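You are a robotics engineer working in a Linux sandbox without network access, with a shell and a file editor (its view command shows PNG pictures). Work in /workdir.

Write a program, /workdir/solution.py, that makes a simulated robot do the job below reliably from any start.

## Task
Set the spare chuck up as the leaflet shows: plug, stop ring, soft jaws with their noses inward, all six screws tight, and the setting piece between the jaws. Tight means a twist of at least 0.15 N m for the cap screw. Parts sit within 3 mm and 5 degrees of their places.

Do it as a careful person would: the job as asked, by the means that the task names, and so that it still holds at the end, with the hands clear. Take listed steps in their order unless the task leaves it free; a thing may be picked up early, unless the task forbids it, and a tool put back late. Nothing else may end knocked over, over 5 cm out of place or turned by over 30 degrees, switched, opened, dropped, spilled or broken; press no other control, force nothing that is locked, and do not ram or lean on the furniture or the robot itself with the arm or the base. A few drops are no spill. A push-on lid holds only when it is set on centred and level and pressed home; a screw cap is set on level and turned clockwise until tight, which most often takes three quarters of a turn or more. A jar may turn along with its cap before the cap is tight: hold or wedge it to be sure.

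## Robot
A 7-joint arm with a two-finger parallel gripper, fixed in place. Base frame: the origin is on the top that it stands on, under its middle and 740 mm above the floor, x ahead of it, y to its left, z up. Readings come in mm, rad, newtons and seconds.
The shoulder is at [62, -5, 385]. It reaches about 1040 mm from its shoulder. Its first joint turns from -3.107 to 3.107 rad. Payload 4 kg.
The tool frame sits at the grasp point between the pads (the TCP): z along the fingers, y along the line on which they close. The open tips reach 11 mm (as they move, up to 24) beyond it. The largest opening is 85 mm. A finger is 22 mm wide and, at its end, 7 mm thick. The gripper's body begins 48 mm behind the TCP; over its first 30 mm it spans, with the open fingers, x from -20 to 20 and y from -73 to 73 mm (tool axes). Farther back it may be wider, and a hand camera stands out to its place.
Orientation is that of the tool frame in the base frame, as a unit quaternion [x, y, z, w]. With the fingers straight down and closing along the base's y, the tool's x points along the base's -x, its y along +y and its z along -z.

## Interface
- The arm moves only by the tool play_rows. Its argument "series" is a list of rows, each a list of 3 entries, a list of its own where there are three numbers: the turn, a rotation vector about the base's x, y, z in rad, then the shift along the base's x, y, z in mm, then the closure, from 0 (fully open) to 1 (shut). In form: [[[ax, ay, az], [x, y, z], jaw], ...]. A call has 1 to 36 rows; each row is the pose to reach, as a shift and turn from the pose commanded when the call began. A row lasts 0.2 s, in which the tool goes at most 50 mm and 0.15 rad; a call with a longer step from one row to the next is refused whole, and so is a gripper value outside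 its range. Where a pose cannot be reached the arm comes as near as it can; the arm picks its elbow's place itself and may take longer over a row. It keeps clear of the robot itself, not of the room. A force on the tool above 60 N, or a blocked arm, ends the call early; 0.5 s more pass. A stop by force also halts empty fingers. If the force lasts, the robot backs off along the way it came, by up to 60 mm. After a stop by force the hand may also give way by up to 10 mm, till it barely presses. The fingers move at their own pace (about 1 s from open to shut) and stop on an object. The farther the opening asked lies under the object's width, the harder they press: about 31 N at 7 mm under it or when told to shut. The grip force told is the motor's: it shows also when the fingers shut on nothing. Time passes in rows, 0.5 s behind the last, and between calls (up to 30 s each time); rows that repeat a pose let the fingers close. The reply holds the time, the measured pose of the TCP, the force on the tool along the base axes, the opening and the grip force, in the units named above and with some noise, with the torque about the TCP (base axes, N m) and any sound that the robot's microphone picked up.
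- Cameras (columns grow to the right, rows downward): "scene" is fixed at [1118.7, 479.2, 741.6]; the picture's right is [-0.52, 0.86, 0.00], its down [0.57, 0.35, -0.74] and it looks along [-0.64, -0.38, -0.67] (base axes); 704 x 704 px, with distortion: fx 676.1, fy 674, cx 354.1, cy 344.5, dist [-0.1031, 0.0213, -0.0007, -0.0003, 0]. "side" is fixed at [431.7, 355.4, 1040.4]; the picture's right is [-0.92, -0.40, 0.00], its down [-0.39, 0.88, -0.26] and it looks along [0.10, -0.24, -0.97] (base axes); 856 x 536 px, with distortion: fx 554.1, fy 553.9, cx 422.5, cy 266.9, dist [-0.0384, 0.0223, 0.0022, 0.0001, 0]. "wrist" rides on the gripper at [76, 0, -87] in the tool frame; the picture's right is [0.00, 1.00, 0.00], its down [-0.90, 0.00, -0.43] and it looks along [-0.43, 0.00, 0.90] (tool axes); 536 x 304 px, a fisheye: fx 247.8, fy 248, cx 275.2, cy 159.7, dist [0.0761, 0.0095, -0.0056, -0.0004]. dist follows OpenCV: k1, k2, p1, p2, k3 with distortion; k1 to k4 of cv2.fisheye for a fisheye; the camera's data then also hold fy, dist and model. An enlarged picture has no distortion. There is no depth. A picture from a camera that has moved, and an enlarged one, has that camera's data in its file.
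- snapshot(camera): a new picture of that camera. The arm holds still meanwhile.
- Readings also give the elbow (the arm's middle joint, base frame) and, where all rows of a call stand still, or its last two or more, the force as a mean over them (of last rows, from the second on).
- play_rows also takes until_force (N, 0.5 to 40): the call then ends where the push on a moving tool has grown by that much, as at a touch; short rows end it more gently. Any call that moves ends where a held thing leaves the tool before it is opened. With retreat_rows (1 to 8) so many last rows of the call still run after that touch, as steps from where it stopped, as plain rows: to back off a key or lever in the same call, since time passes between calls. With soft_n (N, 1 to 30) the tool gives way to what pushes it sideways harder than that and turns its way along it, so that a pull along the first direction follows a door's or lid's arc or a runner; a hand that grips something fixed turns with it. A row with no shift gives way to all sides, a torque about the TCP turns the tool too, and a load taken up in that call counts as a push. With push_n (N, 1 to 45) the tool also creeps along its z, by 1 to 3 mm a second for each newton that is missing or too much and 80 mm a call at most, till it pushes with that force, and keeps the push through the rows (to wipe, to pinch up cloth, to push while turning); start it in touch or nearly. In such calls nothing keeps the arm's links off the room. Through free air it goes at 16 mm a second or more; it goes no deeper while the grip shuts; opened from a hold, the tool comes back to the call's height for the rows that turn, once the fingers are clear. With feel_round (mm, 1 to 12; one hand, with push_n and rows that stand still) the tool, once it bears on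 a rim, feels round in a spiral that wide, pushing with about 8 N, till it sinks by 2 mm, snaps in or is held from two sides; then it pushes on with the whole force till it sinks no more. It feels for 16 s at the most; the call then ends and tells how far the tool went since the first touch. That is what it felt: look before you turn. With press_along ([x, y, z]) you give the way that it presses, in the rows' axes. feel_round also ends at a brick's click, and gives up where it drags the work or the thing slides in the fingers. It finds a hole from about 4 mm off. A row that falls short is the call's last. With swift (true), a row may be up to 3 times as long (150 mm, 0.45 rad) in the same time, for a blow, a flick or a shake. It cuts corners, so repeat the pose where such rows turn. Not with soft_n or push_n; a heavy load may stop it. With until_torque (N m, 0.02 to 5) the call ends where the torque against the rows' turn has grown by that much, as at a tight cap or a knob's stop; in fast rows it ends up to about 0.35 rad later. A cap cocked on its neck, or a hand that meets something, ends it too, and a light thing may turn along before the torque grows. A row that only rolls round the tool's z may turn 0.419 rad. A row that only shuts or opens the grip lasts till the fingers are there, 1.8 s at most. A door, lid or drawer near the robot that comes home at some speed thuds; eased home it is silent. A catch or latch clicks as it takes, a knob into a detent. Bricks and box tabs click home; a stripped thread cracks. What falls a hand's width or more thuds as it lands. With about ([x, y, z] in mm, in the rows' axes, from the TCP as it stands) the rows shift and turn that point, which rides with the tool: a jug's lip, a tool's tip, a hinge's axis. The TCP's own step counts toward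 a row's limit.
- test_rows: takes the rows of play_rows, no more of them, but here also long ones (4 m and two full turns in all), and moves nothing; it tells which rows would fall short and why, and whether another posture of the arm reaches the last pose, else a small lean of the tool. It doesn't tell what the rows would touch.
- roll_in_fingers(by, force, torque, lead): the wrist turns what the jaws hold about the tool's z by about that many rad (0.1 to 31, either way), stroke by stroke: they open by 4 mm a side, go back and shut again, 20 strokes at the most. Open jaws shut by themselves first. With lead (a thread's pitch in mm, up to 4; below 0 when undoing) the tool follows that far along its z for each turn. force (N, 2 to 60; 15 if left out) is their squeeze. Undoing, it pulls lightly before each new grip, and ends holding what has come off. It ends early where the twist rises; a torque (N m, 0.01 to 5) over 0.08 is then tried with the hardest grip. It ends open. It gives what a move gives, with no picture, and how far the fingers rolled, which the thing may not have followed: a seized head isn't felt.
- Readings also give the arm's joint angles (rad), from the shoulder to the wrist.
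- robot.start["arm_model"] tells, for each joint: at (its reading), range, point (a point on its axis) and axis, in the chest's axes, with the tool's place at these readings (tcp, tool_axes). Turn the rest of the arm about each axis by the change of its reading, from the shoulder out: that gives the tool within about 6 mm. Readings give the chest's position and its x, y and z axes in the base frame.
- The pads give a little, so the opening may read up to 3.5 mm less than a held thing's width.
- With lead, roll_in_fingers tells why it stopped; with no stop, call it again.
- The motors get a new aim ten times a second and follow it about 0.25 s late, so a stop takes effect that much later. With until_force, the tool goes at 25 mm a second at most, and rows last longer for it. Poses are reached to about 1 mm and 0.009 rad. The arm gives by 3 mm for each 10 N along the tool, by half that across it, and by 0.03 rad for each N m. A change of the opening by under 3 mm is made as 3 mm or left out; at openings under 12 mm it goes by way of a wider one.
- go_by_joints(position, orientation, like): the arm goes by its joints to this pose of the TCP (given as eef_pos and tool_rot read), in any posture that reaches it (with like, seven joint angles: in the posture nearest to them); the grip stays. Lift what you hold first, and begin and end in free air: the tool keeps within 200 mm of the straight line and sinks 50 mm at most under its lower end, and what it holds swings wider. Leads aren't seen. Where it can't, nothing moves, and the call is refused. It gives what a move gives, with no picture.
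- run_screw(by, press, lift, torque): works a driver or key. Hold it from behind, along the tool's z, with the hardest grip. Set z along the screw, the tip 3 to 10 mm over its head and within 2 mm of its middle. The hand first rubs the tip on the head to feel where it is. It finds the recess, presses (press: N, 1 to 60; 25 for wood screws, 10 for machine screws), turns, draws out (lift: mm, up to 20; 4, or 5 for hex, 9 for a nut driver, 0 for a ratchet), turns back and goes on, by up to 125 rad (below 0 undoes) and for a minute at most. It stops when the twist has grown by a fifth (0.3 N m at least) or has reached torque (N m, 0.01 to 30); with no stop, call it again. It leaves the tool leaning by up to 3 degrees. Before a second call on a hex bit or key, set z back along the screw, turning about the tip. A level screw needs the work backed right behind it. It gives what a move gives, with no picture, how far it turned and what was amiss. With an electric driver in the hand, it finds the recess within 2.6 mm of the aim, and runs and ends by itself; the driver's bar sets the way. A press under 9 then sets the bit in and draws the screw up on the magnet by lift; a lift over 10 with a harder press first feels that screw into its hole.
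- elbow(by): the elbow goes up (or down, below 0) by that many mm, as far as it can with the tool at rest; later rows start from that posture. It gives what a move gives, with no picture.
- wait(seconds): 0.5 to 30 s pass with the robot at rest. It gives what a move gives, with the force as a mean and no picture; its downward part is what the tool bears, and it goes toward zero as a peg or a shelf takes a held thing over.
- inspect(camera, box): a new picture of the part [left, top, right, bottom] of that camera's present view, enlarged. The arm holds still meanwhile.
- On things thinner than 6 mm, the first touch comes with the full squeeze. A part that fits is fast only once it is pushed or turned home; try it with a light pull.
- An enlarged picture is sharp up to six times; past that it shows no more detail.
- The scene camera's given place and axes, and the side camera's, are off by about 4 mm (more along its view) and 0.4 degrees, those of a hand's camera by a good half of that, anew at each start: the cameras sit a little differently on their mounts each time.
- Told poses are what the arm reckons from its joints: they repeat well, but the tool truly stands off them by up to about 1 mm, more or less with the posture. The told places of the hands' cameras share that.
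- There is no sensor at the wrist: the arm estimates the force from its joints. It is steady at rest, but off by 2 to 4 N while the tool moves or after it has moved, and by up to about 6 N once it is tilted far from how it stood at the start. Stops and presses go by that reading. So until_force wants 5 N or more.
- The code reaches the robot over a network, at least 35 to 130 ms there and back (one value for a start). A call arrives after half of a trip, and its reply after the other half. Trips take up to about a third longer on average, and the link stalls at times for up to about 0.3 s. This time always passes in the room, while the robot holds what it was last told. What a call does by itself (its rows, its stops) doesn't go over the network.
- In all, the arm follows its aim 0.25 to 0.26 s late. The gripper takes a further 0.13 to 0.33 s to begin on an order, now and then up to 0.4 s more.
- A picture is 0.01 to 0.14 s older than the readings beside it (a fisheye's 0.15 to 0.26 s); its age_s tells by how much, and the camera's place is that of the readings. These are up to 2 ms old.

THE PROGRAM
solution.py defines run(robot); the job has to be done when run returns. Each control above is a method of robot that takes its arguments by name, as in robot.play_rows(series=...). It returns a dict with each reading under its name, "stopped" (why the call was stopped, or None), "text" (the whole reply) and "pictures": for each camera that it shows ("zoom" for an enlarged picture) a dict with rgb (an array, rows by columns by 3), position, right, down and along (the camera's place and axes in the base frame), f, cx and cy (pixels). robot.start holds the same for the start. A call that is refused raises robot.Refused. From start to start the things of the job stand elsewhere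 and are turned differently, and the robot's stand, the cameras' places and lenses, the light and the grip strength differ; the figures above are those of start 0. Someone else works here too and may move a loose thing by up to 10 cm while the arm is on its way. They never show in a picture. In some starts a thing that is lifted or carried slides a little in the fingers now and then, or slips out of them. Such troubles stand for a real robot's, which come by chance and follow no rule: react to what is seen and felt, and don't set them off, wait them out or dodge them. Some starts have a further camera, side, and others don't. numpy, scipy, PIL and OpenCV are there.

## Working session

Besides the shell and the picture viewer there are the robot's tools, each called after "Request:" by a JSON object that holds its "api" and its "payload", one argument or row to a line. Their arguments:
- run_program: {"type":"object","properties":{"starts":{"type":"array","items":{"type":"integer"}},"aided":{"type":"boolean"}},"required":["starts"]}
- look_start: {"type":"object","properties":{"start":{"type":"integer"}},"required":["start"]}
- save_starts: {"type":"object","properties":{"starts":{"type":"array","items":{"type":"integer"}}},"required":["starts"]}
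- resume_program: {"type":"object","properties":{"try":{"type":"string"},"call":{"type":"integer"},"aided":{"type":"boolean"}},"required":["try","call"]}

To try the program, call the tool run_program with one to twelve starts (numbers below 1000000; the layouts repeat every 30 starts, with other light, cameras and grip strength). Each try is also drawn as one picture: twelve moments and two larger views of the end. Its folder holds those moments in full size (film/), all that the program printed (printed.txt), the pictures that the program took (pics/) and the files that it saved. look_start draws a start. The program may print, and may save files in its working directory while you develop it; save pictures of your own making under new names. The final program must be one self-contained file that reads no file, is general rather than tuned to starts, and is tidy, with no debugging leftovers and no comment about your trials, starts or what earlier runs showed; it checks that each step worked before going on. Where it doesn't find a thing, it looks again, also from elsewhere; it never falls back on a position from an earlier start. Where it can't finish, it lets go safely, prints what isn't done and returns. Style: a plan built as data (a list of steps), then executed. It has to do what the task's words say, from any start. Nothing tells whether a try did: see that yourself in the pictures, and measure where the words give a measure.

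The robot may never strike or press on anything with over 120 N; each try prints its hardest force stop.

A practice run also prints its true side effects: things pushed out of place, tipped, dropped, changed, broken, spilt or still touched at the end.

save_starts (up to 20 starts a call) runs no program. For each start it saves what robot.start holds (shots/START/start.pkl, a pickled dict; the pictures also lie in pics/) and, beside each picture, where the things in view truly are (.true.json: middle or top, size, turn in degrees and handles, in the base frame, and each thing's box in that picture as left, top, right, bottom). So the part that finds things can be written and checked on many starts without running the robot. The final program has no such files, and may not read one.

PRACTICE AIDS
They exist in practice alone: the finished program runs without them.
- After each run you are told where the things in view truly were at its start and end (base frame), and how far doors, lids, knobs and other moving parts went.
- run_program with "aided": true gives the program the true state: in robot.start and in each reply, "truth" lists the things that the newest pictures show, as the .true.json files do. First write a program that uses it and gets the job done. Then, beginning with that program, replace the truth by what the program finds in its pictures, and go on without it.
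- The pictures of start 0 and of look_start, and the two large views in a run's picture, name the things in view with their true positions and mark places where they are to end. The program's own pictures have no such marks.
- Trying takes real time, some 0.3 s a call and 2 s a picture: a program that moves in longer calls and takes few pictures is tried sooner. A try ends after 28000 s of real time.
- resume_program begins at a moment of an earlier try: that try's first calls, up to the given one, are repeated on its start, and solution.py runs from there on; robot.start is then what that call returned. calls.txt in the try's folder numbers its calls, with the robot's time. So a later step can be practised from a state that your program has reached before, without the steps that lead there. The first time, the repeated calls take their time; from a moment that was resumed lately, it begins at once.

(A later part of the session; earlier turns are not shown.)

Request:
{"api": "run_program", "payload": {
  "starts": [200,209,212,213,214,215,217,218,219,220,221,227]
}}

```text
start 200: the program ran to its end; ended at 2527 s after 1232 calls; force stops 0; side effects: none; picture: runs/034_start200/film.png
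truly, at the start (base frame, mm): bore plug middle [850.0, 143.0, 15.0], turned -3.0 degrees; stop ring middle [877.0, 7.0, 8.0], turned -20.0 degrees; setting piece middle [193.0, -91.0, 20.0], turned 3.0 degrees; soft jaw middle [614.0, 150.0, 14.0], turned 40.0 degrees; soft jaw middle [712.0, 25.0, 14.0], turned -180.0 degrees; soft jaw middle [703.0, -61.0, 14.0], turned -56.0 degrees; cap screw middle [337.0, 133.0, 23.0], turned 0.0 degrees; cap screw middle [302.0, 164.0, 5.0], turned 93.0 degrees; cap screw middle [273.0, 133.0, 23.0], turned 0.0 degrees; cap screw middle [337.0, 97.0, 23.0], turned 0.0 degrees; cap screw middle [305.0, 97.0, 23.0], turned 0.0 degrees; cap screw middle [273.0, 97.0, 23.0], turned 0.0 degrees
truly, at the end (base frame, mm): bore plug middle [520.0, -10.0, 69.0], turned -9.0 degrees; stop ring middle [520.0, -10.0, 78.0], turned 172.0 degrees; setting piece middle [193.0, -91.0, 20.0], turned 3.0 degrees; soft jaw middle [470.0, 19.0, 93.0], turned 150.0 degrees; soft jaw middle [570.0, 19.0, 93.0], turned 30.0 degrees; soft jaw middle [520.0, -68.0, 93.0], turned -90.0 degrees; cap screw middle [520.0, -56.0, 95.0], turned -4.0 degrees; cap screw middle [302.0, 164.0, 5.0], turned 93.0 degrees; cap screw middle [584.0, 27.0, 95.0], turned -3.0 degrees; cap screw middle [456.0, 27.0, 95.0], turned -15.0 degrees; cap screw middle [480.0, 13.0, 95.0], turned 0.0 degrees; cap screw middle [560.0, 13.0, 95.0], turned -15.0 degrees; leaflet middle [622.0, -275.0, 133.0], turned 178.0 degrees; t-handle hex key middle [320.0, -50.0, 64.0], turned 180.0 degrees
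Trying to put the plug in the bore: the fingers did not get hold of the plug.
Trying to put in screw 6: no screw was found that the hand can take.
Trying to put in screw 6: no screw was found that the hand can take.
Trying to put in screw 6: no screw was found that the hand can take.
Trying to put in screw 6: no screw was found that the hand can take.
Trying to put in screw 6: no screw was found that the hand can take.
Trying to put in screw 6: no screw was found that the hand can take.
Trying to put in screw 6: no screw was found that the hand can take.
Trying to put in screw 6: no screw was found that the hand can take.
Trying to put in screw 6: no screw was found that the hand can take.
Trying to put in screw 6: no screw was found that the hand can take.
Not done: put in screw 6; take the key; tighten screw 1; tighten screw 2; tighten screw 3; tighten screw 4; ti

start 209: the program ran to its end; ended at 1283 s after 517 calls; force stops 0; side effects: none; picture: runs/034_start209/film.png
truly, at the start (base frame, mm): bore plug middle [78.0, -813.0, 15.0], turned -69.0 degrees; stop ring middle [-28.0, -780.0, 8.0], turned -55.0 degrees; setting piece middle [-39.0, -209.0, 20.0], turned -123.0 degrees; soft jaw middle [148.0, -686.0, 14.0], turned -12.0 degrees; soft jaw middle [3.0, -671.0, 14.0], turned 77.0 degrees; soft jaw middle [-88.0, -691.0, 14.0], turned -85.0 degrees; cap screw middle [133.0, -337.0, 23.0], turned -90.0 degrees; cap screw middle [133.0, -305.0, 23.0], turned -90.0 degrees; cap screw middle [133.0, -273.0, 23.0], turned -90.0 degrees; cap screw middle [97.0, -337.0, 23.0], turned -90.0 degrees; cap screw middle [97.0, -305.0, 23.0], turned -90.0 degrees; cap screw middle [97.0, -273.0, 23.0], turned -90.0 degrees; t-handle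 hex key middle [-50.0, -320.0, 64.0], turned 90.0 degrees
truly, at the end (base frame, mm): bore plug middle [-10.0, -520.0, 69.0], turned 117.0 degrees; stop ring middle [-10.0, -520.0, 78.0], turned -76.0 degrees; setting piece middle [-10.0, -521.0, 106.0], turned -50.0 degrees; soft jaw middle [-68.0, -520.0, 93.0], turned 180.0 degrees; soft jaw middle [19.0, -470.0, 93.0], turned 60.0 degrees; soft jaw middle [19.0, -570.0, 93.0], turned -60.0 degrees; cap screw middle [-84.0, -520.0, 89.0], turned 98.0 degrees; cap screw middle [27.0, -456.0, 89.0], turned 92.0 degrees; cap screw middle [27.0, -584.0, 89.0], turned 89.0 degrees; cap screw middle [-56.0, -520.0, 89.0], turned 79.0 degrees; cap screw middle [13.0, -480.0, 89.0], turned 97.0 degrees; cap screw middle [13.0, -560.0, 89.0], turned 87.0 degrees; t-handle hex key middle [-50.0, -320.0, 64.0], turned 90.0 degrees; leaflet middle [-329.0, -469.0, 133.0], turned 88.0 degrees
The chuck is set up.

start 212: the program ran to its end; ended at 1647 s after 702 calls; force stops 0; side effects: none; picture: runs/034_start212/film.png
truly, at the start (base frame, mm): bore plug middle [559.0, 652.0, 15.0], turned 72.0 degrees; stop ring middle [667.0, 495.0, 8.0], turned 16.0 degrees; setting piece middle [194.0, 60.0, 20.0], turned 26.0 degrees; soft jaw middle [444.0, 521.0, 14.0], turned 68.0 degrees; soft jaw middle [541.0, 516.0, 14.0], turned -134.0 degrees; soft jaw middle [592.0, 386.0, 14.0], turned -31.0 degrees; cap screw middle [180.0, 297.0, 23.0], turned 45.0 degrees; cap screw middle [157.0, 274.0, 23.0], turned 45.0 degrees; cap screw middle [134.0, 252.0, 23.0], turned 45.0 degrees; cap screw middle [205.0, 271.0, 23.0], turned 45.0 degrees; cap screw middle [182.0, 249.0, 23.0], turned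 45.0 degrees; cap screw middle [160.0, 226.0, 23.0], turned 45.0 degrees; t-handle hex key middle [297.0, 155.0, 64.0], turned -135.0 degrees; leaflet middle [636.0, 169.0, 133.0], turned -139.0 degrees
truly, at the end (base frame, mm): bore plug middle [411.0, 325.0, 69.0], turned -92.0 degrees; stop ring middle [410.0, 325.0, 78.0], turned -4.0 degrees; setting piece middle [411.0, 325.0, 106.0], turned 88.0 degrees; soft jaw middle [425.0, 381.0, 93.0], turned 75.0 degrees; soft jaw middle [354.0, 310.0, 93.0], turned -165.0 degrees; soft jaw middle [451.0, 284.0, 93.0], turned -45.0 degrees; cap screw middle [463.0, 273.0, 89.0], turned -130.0 degrees; cap screw middle [339.0, 306.0, 89.0], turned -128.0 degrees; cap screw middle [429.0, 397.0, 89.0], turned -131.0 degrees; cap screw middle [443.0, 293.0, 89.0], turned -140.0 degrees; cap screw middle [366.0, 313.0, 89.0], turned -130.0 degrees; cap screw middle [422.0, 370.0, 89.0], turned -134.0 degrees; t-handle hex key middle [298.0, 155.0, 64.0], turned -135.0 degrees; leaflet middle [636.0, 169.0, 133.0], turned -139.0 degrees
The chuck is set up.

start 213: the program ran to its end; ended at 1829 s after 733 calls; force stops 0; side effects: none; picture: runs/034_start213/film.png
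truly, at the start (base frame, mm): bore plug middle [208.0, -250.0, 15.0], turned 175.0 degrees; stop ring middle [175.0, -19.0, 8.0], turned 30.0 degrees; setting piece middle [840.0, -76.0, 20.0], turned 154.0 degrees; soft jaw middle [283.0, -213.0, 14.0], turned 179.0 degrees; soft jaw middle [366.0, -248.0, 14.0], turned 18.0 degrees; soft jaw middle [322.0, 7.0, 14.0], turned -150.0 degrees; cap screw middle [663.0, -233.0, 23.0], turned 180.0 degrees; cap screw middle [695.0, -233.0, 23.0], turned 180.0 degrees; cap screw middle [727.0, -233.0, 23.0], turned 180.0 degrees; cap screw middle [663.0, -197.0, 23.0], turned 180.0 degrees; cap screw middle [695.0, -197.0, 23.0], turned 180.0 degrees; cap screw middle [727.0, -197.0, 23.0], turned 180.0 degrees
truly, at the end (base frame, mm): bore plug middle [480.0, -90.0, 69.0], turned -141.0 degrees; stop ring middle [480.0, -90.0, 78.0], turned 12.0 degrees; setting piece middle [480.0, -90.0, 106.0], turned -76.0 degrees; soft jaw middle [430.0, -119.0, 93.0], turned -150.0 degrees; soft jaw middle [480.0, -32.0, 93.0], turned 90.0 degrees; soft jaw middle [530.0, -119.0, 93.0], turned -30.0 degrees; cap screw middle [440.0, -113.0, 89.0], turned 16.0 degrees; cap screw middle [416.0, -127.0, 89.0], turned 2.0 degrees; cap screw middle [544.0, -127.0, 89.0], turned 10.0 degrees; cap screw middle [480.0, -44.0, 89.0], turned 46.0 degrees; cap screw middle [520.0, -113.0, 89.0], turned 12.0 degrees; cap screw middle [480.0, -16.0, 89.0], turned 46.0 degrees; t-handle hex key middle [680.0, -50.0, 64.0], turned 1.0 degrees; leaflet middle [518.0, 160.0, 133.0], turned -4.0 degrees
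Trying to put in screw 2: the screw slipped out of the fingers.
Trying to put in screw 5: the screw slipped out of the fingers.
The chuck is set up.

start 214: the program ran to its end; ended at 1341 s after 518 calls; force stops 0; side effects: none; picture: runs/034_start214/film.png
truly, at the start (base frame, mm): bore plug middle [848.0, 88.0, 15.0], turned 81.0 degrees; stop ring middle [817.0, -142.0, 8.0], turned 3.0 degrees; setting piece middle [196.0, -76.0, 20.0], turned -13.0 degrees; soft jaw middle [768.0, 146.0, 14.0], turned -45.0 degrees; soft jaw middle [689.0, 128.0, 14.0], turned 176.0 degrees; soft jaw middle [703.0, -71.0, 14.0], turned -20.0 degrees; cap screw middle [337.0, 133.0, 23.0], turned 0.0 degrees; cap screw middle [305.0, 133.0, 23.0], turned 0.0 degrees; cap screw middle [273.0, 133.0, 23.0], turned 0.0 degrees; cap screw middle [337.0, 97.0, 23.0], turned 0.0 degrees; cap screw middle [305.0, 97.0, 23.0], turned 0.0 degrees; cap screw middle [273.0, 97.0, 23.0], turned 0.0 degrees; t-handle hex key middle [320.0, -50.0, 64.0], turned 180.0 degrees
truly, at the end (base frame, mm): bore plug middle [520.0, -10.0, 69.0], turned -123.0 degrees; stop ring middle [520.0, -10.0, 78.0], turned -15.0 degrees; setting piece middle [520.0, -10.0, 106.0], turned 41.0 degrees; soft jaw middle [470.0, 19.0, 93.0], turned 150.0 degrees; soft jaw middle [570.0, 19.0, 93.0], turned 30.0 degrees; soft jaw middle [520.0, -68.0, 93.0], turned -90.0 degrees; cap screw middle [520.0, -84.0, 89.0], turned 172.0 degrees; cap screw middle [456.0, 27.0, 89.0], turned -177.0 degrees; cap screw middle [584.0, 27.0, 89.0], turned -167.0 degrees; cap screw middle [520.0, -56.0, 89.0], turned -166.0 degrees; cap screw middle [480.0, 13.0, 89.0], turned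 -160.0 degrees; cap screw middle [560.0, 13.0, 89.0], turned 173.0 degrees; t-handle hex key middle [320.0, -50.0, 64.0], turned -180.0 degrees; leaflet middle [390.0, -299.0, 133.0], turned -178.0 degrees
The chuck is set up.

start 215: the program ran to its end; ended at 1715 s after 723 calls; force stops 0; side effects: none; picture: runs/034_start215/film.png
truly, at the start (base frame, mm): bore plug middle [515.0, 651.0, 15.0], turned 69.0 degrees; stop ring middle [607.0, 506.0, 8.0], turned 3.0 degrees; setting piece middle [176.0, 121.0, 20.0], turned 24.0 degrees; soft jaw middle [427.0, 537.0, 14.0], turned 26.0 degrees; soft jaw middle [505.0, 509.0, 14.0], turned -140.0 degrees; soft jaw middle [590.0, 380.0, 14.0], turned -134.0 degrees; cap screw middle [180.0, 297.0, 23.0], turned 45.0 degrees; cap screw middle [157.0, 274.0, 23.0], turned 45.0 degrees; cap screw middle [134.0, 252.0, 23.0], turned 45.0 degrees; cap screw middle [205.0, 271.0, 23.0], turned 45.0 degrees; cap screw middle [182.0, 249.0, 23.0], turned 45.0 degrees; cap screw middle [160.0, 226.0, 23.0], turned 45.0 degrees; t-handle hex key middle [297.0, 155.0, 64.0], turned -135.0 degrees; leaflet middle [684.0, 180.0, 133.0], turned -136.0 degrees
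truly, at the end (base frame, mm): bore plug middle [410.0, 325.0, 69.0], turned -140.0 degrees; stop ring middle [410.0, 325.0, 78.0], turned 2.0 degrees; setting piece middle [410.0, 325.0, 106.0], turned 55.0 degrees; soft jaw middle [354.0, 310.0, 93.0], turned -165.0 degrees; soft jaw middle [425.0, 381.0, 93.0], turned 75.0 degrees; soft jaw middle [451.0, 284.0, 93.0], turned -45.0 degrees; cap screw middle [463.0, 273.0, 89.0], turned -139.0 degrees; cap screw middle [339.0, 306.0, 89.0], turned -120.0 degrees; cap screw middle [429.0, 397.0, 89.0], turned -130.0 degrees; cap screw middle [443.0, 293.0, 89.0], turned -117.0 degrees; cap screw middle [366.0, 313.0, 89.0], turned -115.0 degrees; cap screw middle [422.0, 370.0, 89.0], turned -139.0 degrees; t-handle hex key middle [297.0, 156.0, 64.0], turned -136.0 degrees; leaflet middle [684.0, 180.0, 133.0], turned -136.0 degrees
The chuck is set up.

start 217: the program ran to its end; ended at 1466 s after 941 calls; force stops 0; side effects: none; picture: runs/034_start217/film.png
truly, at the start (base frame, mm): bore plug middle [567.0, 606.0, 15.0], turned -152.0 degrees; stop ring middle [721.0, 451.0, 8.0], turned 15.0 degrees; setting piece middle [181.0, 38.0, 20.0], turned 69.0 degrees; soft jaw middle [430.0, 527.0, 14.0], turned 52.0 degrees; soft jaw middle [566.0, 468.0, 14.0], turned -110.0 degrees; soft jaw middle [610.0, 410.0, 14.0], turned 14.0 degrees; cap screw middle [215.0, 262.0, 23.0], turned 45.0 degrees; cap screw middle [192.0, 239.0, 23.0], turned 45.0 degrees; cap screw middle [170.0, 216.0, 23.0], turned 45.0 degrees; cap screw middle [240.0, 236.0, 23.0], turned 45.0 degrees; cap screw middle [218.0, 214.0, 23.0], turned 45.0 degrees; cap screw middle [195.0, 191.0,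 23.0], turned 45.0 degrees
truly, at the end (base frame, mm): bore plug middle [445.0, 290.0, 69.0], turned 22.0 degrees; stop ring middle [445.0, 290.0, 78.0], turned -7.0 degrees; setting piece middle [181.0, 38.0, 20.0], turned 69.0 degrees; soft jaw middle [461.0, 346.0, 93.0], turned 75.0 degrees; soft jaw middle [389.0, 275.0, 93.0], turned -165.0 degrees; soft jaw middle [487.0, 249.0, 93.0], turned -45.0 degrees; cap screw middle [215.0, 262.0, 23.0], turned 45.0 degrees; cap screw middle [401.0, 278.0, 95.0], turned 32.0 degrees; cap screw middle [465.0, 361.0, 95.0], turned 30.0 degrees; cap screw middle [518.0, 473.0, 17.0], turned -161.0 degrees; cap screw middle [375.0, 262.0, 112.0], turned 36.0 degrees; cap screw middle [457.0, 334.0, 95.0], turned 30.0 degrees; leaflet middle [627.0, 100.0, 133.0], turned -147.0 degrees; t-handle hex key middle [332.0, 120.0, 64.0], turned -135.0 degrees
Trying to put in screw 3: the screw slipped out of the fingers.
Trying to put in screw 3: the fingers did not get hold of the screw.
Trying to put in screw 3: the screw does not go into its place.
Trying to put in screw 3: the screw does not go into its place.
Trying to put in screw 3: the screw does not go into its place.
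Trying to put in screw 3: the screw does not go into its place.
Trying to put in screw 3: the screw does not go into its place.
Trying to put in screw 3: the screw does not go into its place.
Trying to put in screw 4: the screw does not go into its place.
Trying to put in screw 4: the screw does not go into its place.
Trying to put in screw 4: the screw does not go into its place.
Trying to put in screw 4: the screw does not go into its place.
Trying to put in screw 4: the screw has turned in the fingers.
Trying to put in screw 4: the screw does not go into its place.
Trying to put in screw 4: the screw has turned in the fingers.
Trying to put in screw 4: the screw does not go into its place.
Trying to put in screw 4: the screw does not go into its place.
Trying to put in screw 4: the screw does not go into its place.
Not done: put in screw 4; put in screw 5; put in screw 6; take the key; tighten screw 1; tighten screw 2; tigh

start 218: the program ran to its end; ended at 1467 s after 594 calls; force stops 0; side effects: none; picture: runs/034_start218/film.png
truly, at the start (base frame, mm): bore plug middle [856.0, 107.0, 15.0], turned 5.0 degrees; stop ring middle [826.0, -80.0, 8.0], turned 25.0 degrees; setting piece middle [164.0, 54.0, 20.0], turned 1.0 degrees; soft jaw middle [611.0, 130.0, 14.0], turned -20.0 degrees; soft jaw middle [742.0, 71.0, 14.0], turned -166.0 degrees; soft jaw middle [695.0, -87.0, 14.0], turned -40.0 degrees; cap screw middle [426.0, 173.0, 5.0], turned 19.0 degrees; cap screw middle [305.0, 133.0, 23.0], turned 0.0 degrees; cap screw middle [273.0, 133.0, 23.0], turned 0.0 degrees; cap screw middle [337.0, 97.0, 23.0], turned 0.0 degrees; cap screw middle [305.0, 97.0, 23.0], turned 0.0 degrees; cap screw middle [273.0,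 97.0, 23.0], turned 0.0 degrees
truly, at the end (base frame, mm): bore plug middle [520.0, -10.0, 69.0], turned 166.0 degrees; stop ring middle [520.0, -10.0, 78.0], turned 3.0 degrees; setting piece middle [521.0, -10.0, 106.0], turned 4.0 degrees; soft jaw middle [570.0, 19.0, 93.0], turned 30.0 degrees; soft jaw middle [520.0, -68.0, 93.0], turned -90.0 degrees; soft jaw middle [470.0, 19.0, 93.0], turned 150.0 degrees; cap screw middle [520.0, -84.0, 89.0], turned 96.0 degrees; cap screw middle [456.0, 27.0, 89.0], turned 180.0 degrees; cap screw middle [584.0, 27.0, 89.0], turned -175.0 degrees; cap screw middle [520.0, -56.0, 89.0], turned -173.0 degrees; cap screw middle [480.0, 13.0, 89.0], turned -167.0 degrees; cap screw middle [560.0, 13.0, 89.0], turned 170.0 degrees; t-handle hex key middle [320.0, -50.0, 64.0], turned 180.0 degrees; leaflet middle [539.0, -321.0, 133.0], turned -178.0 degrees
The chuck is set up.

start 219: the program ran to its end; ended at 1366 s after 543 calls; force stops 0; side effects: none; picture: runs/034_start219/film.png
truly, at the start (base frame, mm): bore plug middle [851.0, 99.0, 15.0], turned 74.0 degrees; stop ring middle [842.0, -14.0, 8.0], turned -10.0 degrees; setting piece middle [159.0, 53.0, 20.0], turned -8.0 degrees; soft jaw middle [663.0, 136.0, 14.0], turned 35.0 degrees; soft jaw middle [730.0, 57.0, 14.0], turned -154.0 degrees; soft jaw middle [720.0, -60.0, 14.0], turned -9.0 degrees; cap screw middle [337.0, 133.0, 23.0], turned 0.0 degrees; cap screw middle [305.0, 133.0, 23.0], turned 0.0 degrees; cap screw middle [273.0, 133.0, 23.0], turned 0.0 degrees; cap screw middle [337.0, 97.0, 23.0], turned 0.0 degrees; cap screw middle [305.0, 97.0, 23.0], turned 0.0 degrees; cap screw middle [273.0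, 97.0, 23.0], turned 0.0 degrees; leaflet middle [620.0, -273.0, 133.0], turned 174.0 degrees; t-handle hex key middle [320.0, -50.0, 64.0], turned 180.0 degrees
truly, at the end (base frame, mm): bore plug middle [520.0, -10.0, 69.0], turned -135.0 degrees; stop ring middle [520.0, -10.0, 78.0], turned -46.0 degrees; setting piece middle [520.0, -10.0, 106.0], turned 5.0 degrees; soft jaw middle [520.0, -68.0, 93.0], turned -90.0 degrees; soft jaw middle [470.0, 19.0, 93.0], turned 150.0 degrees; soft jaw middle [570.0, 19.0, 93.0], turned 30.0 degrees; cap screw middle [520.0, -84.0, 89.0], turned 171.0 degrees; cap screw middle [456.0, 27.0, 89.0], turned -169.0 degrees; cap screw middle [584.0, 27.0, 89.0], turned -179.0 degrees; cap screw middle [520.0, -56.0, 89.0], turned 175.0 degrees; cap screw middle [480.0, 13.0, 89.0], turned -157.0 degrees; cap screw middle [560.0, 13.0, 89.0], turned 171.0 degrees; t-handle hex key middle [320.0, -50.0, 64.0], turned 180.0 degrees; leaflet middle [620.0, -273.0, 133.0], turned 174.0 degrees
Trying to set soft jaw 3, nose inward: the soft jaw slipped out of the fingers.
The chuck is set up.

start 220: the program ran to its end; ended at 1281 s after 514 calls; force stops 0; side effects: none; picture: runs/034_start220/film.png
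truly, at the start (base frame, mm): bore plug middle [813.0, 129.0, 15.0], turned -36.0 degrees; stop ring middle [830.0, 11.0, 8.0], turned -56.0 degrees; setting piece middle [202.0, 25.0, 20.0], turned -19.0 degrees; soft jaw middle [725.0, 137.0, 14.0], turned -17.0 degrees; soft jaw middle [737.0, 46.0, 14.0], turned -178.0 degrees; soft jaw middle [737.0, -86.0, 14.0], turned 120.0 degrees; cap screw middle [337.0, 133.0, 23.0], turned 0.0 degrees; cap screw middle [305.0, 133.0, 23.0], turned 0.0 degrees; cap screw middle [273.0, 133.0, 23.0], turned 0.0 degrees; cap screw middle [337.0, 97.0, 23.0], turned 0.0 degrees; cap screw middle [305.0, 97.0, 23.0], turned 0.0 degrees; cap screw middle [273.0, 97.0, 23.0], turned 0.0 degrees; leaflet middle [607.0, -259.0, 133.0], turned -174.0 degrees; t-handle hex key middle [320.0, -50.0, 64.0], turned 180.0 degrees
truly, at the end (base frame, mm): bore plug middle [520.0, -10.0, 69.0], turned -45.0 degrees; stop ring middle [520.0, -11.0, 78.0], turned -87.0 degrees; setting piece middle [520.0, -10.0, 106.0], turned 11.0 degrees; soft jaw middle [520.0, -68.0, 93.0], turned -90.0 degrees; soft jaw middle [470.0, 19.0, 93.0], turned 150.0 degrees; soft jaw middle [570.0, 19.0, 93.0], turned 30.0 degrees; cap screw middle [520.0, -84.0, 89.0], turned 178.0 degrees; cap screw middle [456.0, 27.0, 89.0], turned -167.0 degrees; cap screw middle [584.0, 27.0, 89.0], turned -167.0 degrees; cap screw middle [520.0, -56.0, 89.0], turned -162.0 degrees; cap screw middle [480.0, 13.0, 89.0], turned -164.0 degrees; cap screw middle [560.0, 13.0, 89.0], turned 171.0 degrees; t-handle hex key middle [320.0, -51.0, 64.0], turned 180.0 degrees; leaflet middle [607.0, -259.0, 133.0], turned -174.0 degrees
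The chuck is set up.

start 221: the program ran to its end; ended at 3621 s after 1095 calls; force stops 0; side effects: none; picture: runs/034_start221/film.png
truly, at the start (base frame, mm): bore plug middle [824.0, 84.0, 15.0], turned -10.0 degrees; stop ring middle [839.0, -6.0, 8.0], turned -99.0 degrees; setting piece middle [246.0, 40.0, 20.0], turned -2.0 degrees; soft jaw middle [638.0, 117.0, 14.0], turned -13.0 degrees; soft jaw middle [745.0, 15.0, 14.0], turned -87.0 degrees; soft jaw middle [728.0, -78.0, 14.0], turned -15.0 degrees; cap screw middle [337.0, 133.0, 23.0], turned 0.0 degrees; cap screw middle [305.0, 133.0, 23.0], turned 0.0 degrees; cap screw middle [273.0, 133.0, 23.0], turned 0.0 degrees; cap screw middle [337.0, 97.0, 23.0], turned 0.0 degrees; cap screw middle [305.0, 97.0, 23.0], turned 0.0 degrees; cap screw middle [273.0, 97.0, 23.0], turned 0.0 degrees
truly, at the end (base frame, mm): bore plug middle [520.0, -10.0, 69.0], turned 175.0 degrees; stop ring middle [520.0, -10.0, 78.0], turned -132.0 degrees; setting piece middle [246.0, 40.0, 20.0], turned -2.0 degrees; soft jaw middle [470.0, 19.0, 93.0], turned 150.0 degrees; soft jaw middle [571.0, 19.0, 93.0], turned 30.0 degrees; soft jaw middle [520.0, -68.0, 93.0], turned -90.0 degrees; cap screw middle [520.0, -84.0, 95.0], turned -19.0 degrees; cap screw middle [456.0, 27.0, 95.0], turned 0.0 degrees; cap screw middle [584.0, 27.0, 95.0], turned -1.0 degrees; cap screw middle [520.0, -56.0, 95.0], turned 0.0 degrees; cap screw middle [480.0, 13.0, 95.0], turned 0.0 degrees; cap screw middle [560.0, 13.0, 95.0], turned -45.0 degrees
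Trying to set soft jaw 1, nose inward: the soft jaw slipped out of the fingers.
Trying to put in screw 1: the screw slipped out of the fingers.
Trying to tighten screw 1: the key slipped out of the fingers.
Trying to tighten screw 1: no key was found that the hand can take.
Trying to tighten screw 1: no key was found that the hand can take.
Trying to tighten screw 1: no key was found that the hand can take.
Trying to tighten screw 1: no key was found that the hand can take.
Trying to tighten screw 1: no key was found that the hand can take.
Trying to tighten screw 1: the fingers did not get hold of the key.
Trying to tighten screw 1: no key was found that the hand can take.
Trying to tighten screw 1: no key was found that the hand can take.
Trying to tighten screw 1: no key was found that the hand can take.
Not done: tighten screw 1; tighten screw 2; tighten screw 3; tighten screw 4; tighten screw 5; tighten screw 6

start 227: the program ran to its end; ended at 1235 s after 480 calls; force stops 0; side effects: none; picture: runs/034_start227/film.png
truly, at the start (base frame, mm): bore plug middle [209.0, -277.0, 15.0], turned 126.0 degrees; stop ring middle [161.0, -201.0, 8.0], turned 2.0 degrees; setting piece middle [829.0, -80.0, 20.0], turned 156.0 degrees; soft jaw middle [337.0, -224.0, 14.0], turned -158.0 degrees; soft jaw middle [303.0, -136.0, 14.0], turned -62.0 degrees; soft jaw middle [260.0, 0.0, 14.0], turned 164.0 degrees; cap screw middle [663.0, -233.0, 23.0], turned 180.0 degrees; cap screw middle [695.0, -233.0, 23.0], turned 180.0 degrees; cap screw middle [727.0, -233.0, 23.0], turned 180.0 degrees; cap screw middle [663.0, -197.0, 23.0], turned 180.0 degrees; cap screw middle [695.0, -197.0, 23.0], turned 180.0 degrees; cap screw middle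 [727.0, -197.0, 23.0], turned 180.0 degrees
truly, at the end (base frame, mm): bore plug middle [480.0, -90.0, 69.0], turned 167.0 degrees; stop ring middle [480.0, -90.0, 78.0], turned 12.0 degrees; setting piece middle [481.0, -90.0, 106.0], turned -167.0 degrees; soft jaw middle [530.0, -119.0, 93.0], turned -30.0 degrees; soft jaw middle [430.0, -119.0, 93.0], turned -150.0 degrees; soft jaw middle [480.0, -32.0, 93.0], turned 90.0 degrees; cap screw middle [440.0, -113.0, 89.0], turned 6.0 degrees; cap screw middle [520.0, -113.0, 89.0], turned 13.0 degrees; cap screw middle [480.0, -44.0, 89.0], turned 22.0 degrees; cap screw middle [416.0, -127.0, 89.0], turned 4.0 degrees; cap screw middle [544.0, -127.0, 89.0], turned 22.0 degrees; cap screw middle [480.0, -16.0, 89.0], turned 4.0 degrees; t-handle hex key middle [680.0, -50.0, 64.0], turned -1.0 degrees; leaflet middle [362.0, 164.0, 133.0], turned -2.0 degrees
The chuck is set up.
```

```bash
cd /workdir; wc -l src/*; for s in 200 217 221; do echo == $s; cat runs/034_start$s/printed.txt | cut -c1-200 | tail -25; done
```

```text
   236 src/a_geometry.py
   128 src/b_things.py
   155 src/c_vision.py
   251 src/d_arm.py
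   254 src/e_finding.py
   252 src/f_planning.py
   378 src/g_handling.py
   338 src/h_job.py
    17 src/x_dev.py
  2009 total
== 200
Trying to put the plug in the bore: the fingers did not get hold of the plug.
Trying to put in screw 6: no screw was found that the hand can take.
Trying to put in screw 6: no screw was found that the hand can take.
Trying to put in screw 6: no screw was found that the hand can take.
Trying to put in screw 6: no screw was found that the hand can take.
Trying to put in screw 6: no screw was found that the hand can take.
Trying to put in screw 6: no screw was found that the hand can take.
Trying to put in screw 6: no screw was found that the hand can take.
Trying to put in screw 6: no screw was found that the hand can take.
Trying to put in screw 6: no screw was found that the hand can take.
Trying to put in screw 6: no screw was found that the hand can take.
Not done: put in screw 6; take the key; tighten screw 1; tighten screw 2; tighten screw 3; tighten screw 4; ti
== 217
Trying to put in screw 3: the screw slipped out of the fingers.
Trying to put in screw 3: the fingers did not get hold of the screw.
Trying to put in screw 3: the screw does not go into its place.
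Trying to put in screw 3: the screw does not go into its place.
Trying to put in screw 3: the screw does not go into its place.
Trying to put in screw 3: the screw does not go into its place.
Trying to put in screw 3: the screw does not go into its place.
Trying to put in screw 3: the screw does not go into its place.
Trying to put in screw 4: the screw does not go into its place.
Trying to put in screw 4: the screw does not go into its place.
Trying to put in screw 4: the screw does not go into its place.
Trying to put in screw 4: the screw does not go into its place.
Trying to put in screw 4: the screw has turned in the fingers.
Trying to put in screw 4: the screw does not go into its place.
Trying to put in screw 4: the screw has turned in the fingers.
Trying to put in screw 4: the screw does not go into its place.
Trying to put in screw 4: the screw does not go into its place.
Trying to put in screw 4: the screw does not go into its place.
Not done: put in screw 4; put in screw 5; put in screw 6; take the key; tighten screw 1; tighten screw 2; tigh
== 221
Trying to set soft jaw 1, nose inward: the soft jaw slipped out of the fingers.
Trying to put in screw 1: the screw slipped out of the fingers.
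Trying to tighten screw 1: the key slipped out of the fingers.
Trying to tighten screw 1: no key was found that the hand can take.
Trying to tighten screw 1: no key was found that the hand can take.
Trying to tighten screw 1: no key was found that the hand can take.
Trying to tighten screw 1: no key was found that the hand can take.
Trying to tighten screw 1: no key was found that the hand can take.
Trying to tighten screw 1: the fingers did not get hold of the key.
Trying to tighten screw 1: no key was found that the hand can take.
Trying to tighten screw 1: no key was found that the hand can take.
Trying to tighten screw 1: no key was found that the hand can take.
Not done: tighten screw 1; tighten screw 2; tighten screw 3; tighten screw 4; tighten screw 5; tighten screw 6
```

```bash
cd /workdir; cat src/h_job.py
```

```text
# ---------------------------------------------------------------- the job

HEAD_LOOSE, HEAD_TIGHT = 111.3, 105.7              # heights of a screw's head, dropped in and tight
SOCKET, PITCH = 4.4, 1.25
PASSING_HEIGHT = 130.0                             # of the key's tip, as it crosses the screws
STROKE = 246.5 * DEG                               # four flats of the socket and the key's play in it
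PROOF = 36 * DEG                                   # a tight screw stops the key again within this turn
SUNK = 1.7                                         # a tip that stops less than this over the socket's floor is in it
PHASES = np.array([0, 10, 20, 30, -10, -20]) * DEG
NUDGES = 0.9 * np.array([X, Y, -X, -Y])
TIGHTENING_TORQUE = 0.4
SLACK = 5 * DEG                                    # a turn back that stays within the key's play in the socket
MOST_SLIDE = 9.0                                   # a key that has slid further in the fingers is taken anew


class Job(Handler):
    """The steps of the plan."""

    def __init__(self, robot):
        super().__init__(robot)
        self.chuck = None
        self.asides = itertools.cycle((0, 0.3, -0.3))
        self.key_sighted = False
        self.floors = {}                           # the heights of the sockets' floors, as last felt

    def wide_views(self):
        """The newest pictures of the fixed cameras."""
        return [self.arm.view(self.arm.cameras[camera], camera) for camera in self.arm.corrections]

    def look_again(self):
        """Draws the hand back to another place and takes new pictures with the fixed cameras."""
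        arm = self.arm
        self.withdraw(330)
        bearing = heading(self.home[:3, 3] - arm.linkage.shoulder) + next(self.asides)
        self.travel(pose(arm.linkage.shoulder + 340 * towards(bearing) + 90 * Z, hand_axes(bearing + np.pi)))
        arm.renew_pictures()
        if self.chuck is not None:
            self.correct_cameras()

    def spot(self, stance):
        """The pose of a fixture, from the wide picture that shows it best."""
        fixed = self.bench.fixed
        found = [seen for view in self.wide_views() for seen in sightings(view, stance, self.bench.frame[:3, 3], 600, fixed)
                 if seen.score > 0.2 and clearance(carry(seen.pose, [stance.shape.middle]), fixed) > 10]
        if not found:
            raise Trouble(f"the {stance.name} is not in sight")
        return max(found, key=lambda seen: seen.score).pose

    def find_bench(self):
        """Tells from the chuck's plate and the leaflet behind it how the bench lies."""
        bench, views = self.bench, self.wide_views()
        bench.fixed = bench.fixed[:len(ROBOT_STAND)]
        pairs = [[pin_down(view, stance, footing(CHUCK_BODY, seen.pose), 10) for stance in (WHOLE_CHUCK, BASE_PLATE)]
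                 for view in views for seen in sightings(view, CHUCK_BODY, np.zeros(3), 1000, bench.fixed)[:3]]
        chuck, plate = max(pairs, key=lambda pair: pair[0].quality + pair[1].quality, default=[Fit(None, 0.0)] * 2)
        if chuck.quality + plate.quality < 1:
            raise Trouble("the chuck is not in sight")
        middle = chuck.pose[:3, 3] * (1, 1, 0)
        leaflet = best_fit(find_leaflet(view, middle) for view in views)
        if leaflet.quality < 0.25:
            raise Trouble("the leaflet is not in sight")
        front = max((*plate.pose[:3, :2].T, *-plate.pose[:3, :2].T), key=lambda way: way @ (middle - carry(leaflet.pose, 100 * Y)))
        bench.frame = level(*middle, heading(front) - np.pi / 2)
        bench.fixed += [LEAFLET.at(leaflet.pose), *(body.at(bench.frame) for body in BACKDROP)]

    def measure_chuck(self):
        """Finds the chuck, then measures it and the place of the hand's camera from four sides."""
        arm, bench = self.arm, self.bench
        self.find_bench()
        foot, views, places = bench.frame, [], []
        for bearing in sorted((-60, -140, -220, -300), reverse=arm.joints[6] > 0):
            self.travel(pose(foot[:3, 3] + 175 * Z, hand_axes(heading(foot[:3, 3] - arm.linkage.shoulder) + bearing * DEG)))
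            views.append(arm.look(foot[:3, 3] + 75 * Z, 100))
            if not places:
                foot = footing(CHUCK_BODY, pin_down(views[0], CHUCK_BODY, foot, 36).pose)
            places.append(pin_down(views[-1], WHOLE_CHUCK, foot, 14, turning=not places).pose)
            foot = footing(WHOLE_CHUCK, places[0])
        chuck, mount, quality = calibrate(views, places, arm.mount)
        if quality < 0.55:
            raise Trouble("the chuck could not be measured")
        self.chuck, arm.mount, bench.frame[:2, 3] = chuck, mount, chuck[:2, 3]
        bench.fixed += CHUCK.bodies(chuck) + PLATE.bodies(bench.frame)[:1]
        self.correct_cameras()

    def correct_cameras(self):
        """Sets the places of the fixed cameras right by the measured chuck."""
        for camera, view in zip(self.arm.corrections, self.wide_views()):
            fit = pin_down(view, WHOLE_CHUCK, footing(WHOLE_CHUCK, self.chuck), 28, turning=False)
            if fit.quality > FAIR_FIT:
                self.arm.corrections[camera] += (self.chuck - fit.pose)[:3, 3]

    def measure_holder(self, stance, content, holes):
        """Measures the screw block or the key's stand from close by, and notes what should stand in its holes."""
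        def contents(place):
            return [Sighting(content, place @ level(*hole, 0) @ content.rest, 0.9) for hole in holes]

        bench, rough = self.bench, self.spot(stance)
        self.overlook(rough[:3, 3] + 20 * Z, 280)
        screens = [body for seen in contents(rough) for body in content.shape.bodies(seen.pose)]
        fit = pin_down(self.close_look(Sighting(stance, rough, 1)), stance, rough, 14, screens)
        if fit.quality < 0.4:
            raise Trouble(f"the {stance.name} could not be measured")
        standing = contents(fit.pose)
        bench.fixed += stance.shape.bodies(fit.pose)
        bench.in_holes += standing
        bench.loose += standing

    def find_parts(self):
        for view in self.wide_views():
            self.bench.scan(view, AS_LAID_OUT)

    def count_parts(self, name, count):
        """Looks from above, for as long as fewer such things are known than the job takes."""
        for point in self.lookouts(name):
            if len(self.bench.known(name)) < count:
                self.search(name, point, 340)
        if len(self.bench.known(name)) < count:
            raise Trouble(f"a {name} is missing")

    def fit_part(self, seat):
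        seat = self.fetch(seat.stance.name, seat._replace(place=self.chuck @ seat.place))
        self.confirm(seat, self.set_down(seat))

    @property
    def key_seat(self):
        place = next(hole.pose for hole in self.bench.in_holes if hole.stance is KEY_IN_STAND)
        return Seat(KEY_IN_STAND, place, 1, 34, 0, 17)

    def key_at(self, tip, yaw):
        """The tool's pose that holds the key upright with its tip there."""
        return level(*tip, yaw) @ self.load.hold.tool

    def stow_key(self, seat):
        """Puts the key in its stand, to be taken anew."""
        self.key_sighted = False
        self.bench.note(Sighting(KEY_IN_STAND, self.set_down(seat), 2))

    def take_key(self):
        """Gets the key into the fingers from its stand, unless it is there, and makes sure where its tip is."""
        while not self.load or self.load.stance is not KEY_IN_STAND:
            self.key_sighted = False
            seat = self.fetch("key", self.key_seat._replace(turns=24))
            if self.load.stance is not KEY_IN_STAND:
                self.stow_key(seat)
        if not self.key_sighted:
            self.sight_key()
            self.key_sighted, self.tried = True, []

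    def sight_key(self):
        """Measures how the key lies in the fingers: from the side, half a turn apart, so that the camera's errors cancel."""
        arm, here, bodies = self.arm, self.held[:3, 3], self.bench.bodies()
        eye = camera_pose(arm.cameras["scene"])[:3, 3]

        def poses(tip, aside):
            yaw = heading(eye - tip) + np.pi / 2 + aside * DEG
            return sorted((self.key_at(tip, yaw + half) for half in (0, np.pi)), key=lambda tool: gap(tool, arm.aim)[1])

        for tip in (np.array([*here[:2], terrain(circle(here, 20)[0], bodies).max() + 18]), carry(self.chuck, 135 * Z)):
            aside = cheapest((0, 25, -25), lambda aside: abs(aside) / 6, lambda aside: sum(strain(arm.linkage, tool) for tool in poses(tip, aside)))
            measured = []
            for tool in poses(tip, aside) if aside is not None else ():
                self.travel(tool)
                view = arm.look(carry(self.held, 55 * Z), 75, "scene")
                view.screens = hand_screens(arm.opening, arm.tool)
                fit = fit_in_fingers(view, KEY, self.held, arm.tool)
                if fit.quality > 0.35:
                    measured.append(inverse(fit.pose) @ arm.tool)
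            if len(measured) == 2:
                self.correct_hold(between(*measured, 0.5))
                return
        raise Trouble("the key cannot be made out in the fingers")

    def lower_key(self, point, yaw, passing, hover, depth):
        """Brings the key's tip over a point, at least at a passing height, and gives how far over the point it touches."""
        arm = self.arm
        passing = max(passing, self.held[2, 3])
        lifted, over = shifted(arm.aim, (passing - self.held[2, 3]) * Z), self.key_at((*point[:2], passing), yaw)
        self.expect_free(arm.move(lifted, lifted, over, self.key_at(point + hover * Z, yaw), rests=1))
        touched = arm.feel_to(self.key_at(point - depth * Z, yaw), force=6, speed=15)
        self.check_grip()
        if not touched:
            raise Trouble("the key's tip meets nothing")
        return self.held[2, 3] - point[2]

    def touch_off(self, ledge, yaw):
        """Measures how far the key stands out of the fingers, by a touch on the chuck's face."""
        further = self.lower_key(ledge, yaw, PASSING_HEIGHT, 22, 12)
        self.expect_free(self.arm.move(shifted(self.arm.aim, (PASSING_HEIGHT - FACE) * Z)))
        if further > 14:
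            raise Trouble("the key has shifted in the fingers")
        self.correct_hold(level(0, 0, further) @ self.load.hold.tool)

    def tap(self, floor, yaw):
        """Lowers the key into a socket with its floor there; gives how far over that the tip was stopped."""
        passing = max(floor[2] + SOCKET, JAW_TOP) + 3
        return self.lower_key(floor, yaw, passing, passing - floor[2], 5)

    def engage(self, floor, yaw, ledge, in_step):
        """Taps until the key sinks into the socket; gives the place of its tip and its yaw there."""
        height = self.tap(floor, yaw) if in_step else np.inf
        if height < SUNK:
            return floor + height * Z, yaw
        for phases in (PHASES, PHASES + 5 * DEG) * 3:
            self.touch_off(ledge, yaw)
            heights = []
            for nudge, phase in [*((0, phase) for phase in phases), *((nudge, 0) for nudge in NUDGES)]:
                heights.append(self.tap(floor + nudge, yaw + phase))
                if heights[-1] < SUNK:
                    return floor + nudge + heights[-1] * Z, yaw + phase
                if heights[-1] > SOCKET + 1.6:
                    break
            else:
                nudged = heights[-len(NUDGES):]
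                if np.ptp(nudged) > 0.8:
                    floor = floor + 0.7 * NUDGES[np.argmin(nudged)]
                else:
                    self.sight_key()
                    self.bring(self.key_at((*ledge[:2], PASSING_HEIGHT), yaw))
        raise Trouble("the key does not find the socket")

    def turn_key(self, floor, yaw, start, end, step):
        """Turns the key in the socket from one angle towards another; gives the angle reached and whether the twist rose."""
        def at(turn):
            return self.key_at(floor - PITCH * turn / (2 * np.pi) * Z, yaw - turn)

        turns = np.linspace(start, end, 1 + round((end - start) / step))[1:]
        stopped = self.arm.play([at(turn) for turn in turns], until_torque=TIGHTENING_TORQUE)
        self.check_grip()
        if stopped:
            end = (yaw - heading(self.held[:3, 0]) + 0.5) % (2 * np.pi) - 0.5 - SLACK
            self.expect_free(self.arm.move(at(end), rests=1))
        return end, bool(stopped)

    def drive(self, spot, ledge):
        """Turns a screw in, stroke by stroke, until it is tight or the key has slid too far; tells whether it is tight.

        It is tight when the twist rises twice running with its head down on the jaw.
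        """
        arm, in_step, self.key_sighted = self.arm, False, False
        floor = carry(self.chuck, (*spot, self.floors.get(spot, HEAD_LOOSE - SOCKET)))
        yaw = heading(floor - arm.linkage.shoulder) + np.pi - heading(-self.load.hold.tool[:3, 0]) + 100 * DEG
        self.bring(self.key_at((*ledge[:2], PASSING_HEIGHT), yaw))
        for stroke in range(14):
            floor, yaw = self.engage(floor, yaw, ledge, in_step)
            if stroke > 3 and floor[2] > JAW_TOP - 1.2:
                break
            turn, stiff = self.turn_key(floor, yaw, 0, STROKE, 8.2 * DEG)
            in_step = not stiff
            if stiff:
                turn, stiff = self.turn_key(floor, yaw, turn, turn + PROOF, 4 * DEG)
            floor[2] = self.floors[spot] = floor[2] - PITCH * turn / (2 * np.pi)
            tight = stiff and floor[2] < HEAD_TIGHT - SOCKET + 1.2
            if tight or (self.load.hold.tool - holds(KEY_IN_STAND)[0].tool)[2, 3] > MOST_SLIDE:
                self.expect_free(arm.move(shifted(arm.aim, 28 * Z), speed=60))
                self.key_sighted = True
                return tight
            back = [self.key_at(floor + (SOCKET + 3) * Z, yaw - left) for left in np.arange(0, turn, 8.2 * DEG)[::-1]]
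            self.expect_free(arm.play([shifted(arm.aim, (SOCKET + 3) * Z)] * 2 + back))
        raise Trouble("the screw does not get tight")

    def tighten(self, spot, ledge):
        for _ in range(8):
            self.take_key()
            if self.drive(spot, carry(self.chuck, ledge)):
                return
            self.stow_key(self.key_seat._replace(turns=24))
        raise Trouble("the key keeps sliding in the fingers")

    def return_key(self):
        self.take_key()
        self.key_sighted = False
        fits = best_variant(self.arm.linkage, self.key_seat, self.load.hold, self.bench.bodies()) is not None
        seat = self.key_seat if fits else self.key_seat._replace(turns=2)
        self.confirm(seat, self.set_down(seat))

    def withdraw(self, height=200):
        clear = self.raised(self.arm.aim, height)
        self.travel(self.home if clear is None else clear)

    def give_up(self):
        """Puts down what the fingers hold and takes the hand clear."""
        with contextlib.suppress(Trouble):
            if self.load and self.load.stance is KEY_IN_STAND:
                self.set_down(self.key_seat._replace(turns=2))
        with contextlib.suppress(Trouble):
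            if self.load:
                self.put_aside()
        with contextlib.suppress(Trouble):
            self.withdraw()


PIECE_UP, RING_UP, JAW_UP, PLUG_UP = AS_LAID_OUT
JAW_PLACES = [level(0, 0, 0, third) @ level(JAW_RADIUS, 0, MASTER_TOP) for third in THIRDS]
SCREW_SPOTS = [(tuple(carry(place, (x, 0, 0))[:2]), 44 * towards(third + np.pi / 3) + FACE * Z)
               for place, third in zip(JAW_PLACES, THIRDS) for x in JAW_HOLES]

# A step that does not work is tried again, after its `remedy` if it has one.
Step = namedtuple("Step", "what action arguments remedy", defaults=[(), None])
PLAN = [
    Step("measure the chuck", Job.measure_chuck, [], Job.look_again),
    Step("measure the screw block", Job.measure_holder, [SCREW_BLOCK, SCREW_IN_BLOCK, BLOCK_HOLES], Job.look_again),
    Step("measure the key's stand", Job.measure_holder, [STAND, KEY_IN_STAND, [(0, 0)]], Job.look_again),
    Step("find the parts", Job.find_parts),
    *[Step(f"make sure of the {name}", Job.count_parts, [name, count])
      for name, count in (("plug", 1), ("stop ring", 1), ("soft jaw", 3), ("setting piece", 1))],
    Step("put the plug in the bore", Job.fit_part, [Seat(PLUG_UP, level(0, 0, 54), 24, 16, 0, 2.5)]),
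    Step("put the stop ring on the plug", Job.fit_part, [Seat(RING_UP, level(0, 0, FACE), 24, 14, 5, 2.5)]),
    *[Step(f"set soft jaw {number}, nose inward", Job.fit_part, [Seat(JAW_UP, place, 1, 3, 0, 1.7)])
      for number, place in enumerate(JAW_PLACES, 1)],
    *[Step(f"put in screw {number}", Job.fit_part, [Seat(SCREW_IN_BLOCK, level(*spot, HEAD_LOOSE - 33), 24, 29, 7, 3)])
      for number, (spot, _) in enumerate(SCREW_SPOTS, 1)],
    Step("take the key", Job.take_key),
    *[Step(f"tighten screw {number}", Job.tighten, spots) for number, spots in enumerate(SCREW_SPOTS, 1)],
    Step("put the key back in its stand", Job.return_key),
    Step("put the setting piece between the jaws", Job.fit_part, [Seat(PIECE_UP, level(0, 0, 86), 24, 21, 0, 2.5)]),
    Step("take the hand clear", Job.withdraw),
]
TRIES = 10


def run(robot):
    job = Job(robot)
    for index, step in enumerate(PLAN):
        for attempt in range(TRIES):
            try:
                if attempt and step.remedy:
                    step.remedy(job)
                step.action(job, *step.arguments)
                break
            except Trouble as trouble:
                print(f"Trying to {step.what}: {trouble}.")
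        else:
            job.give_up()
            print("Not done:", "; ".join(left.what for left in PLAN[index:]))
            return
    print("The chuck is set up.")
```

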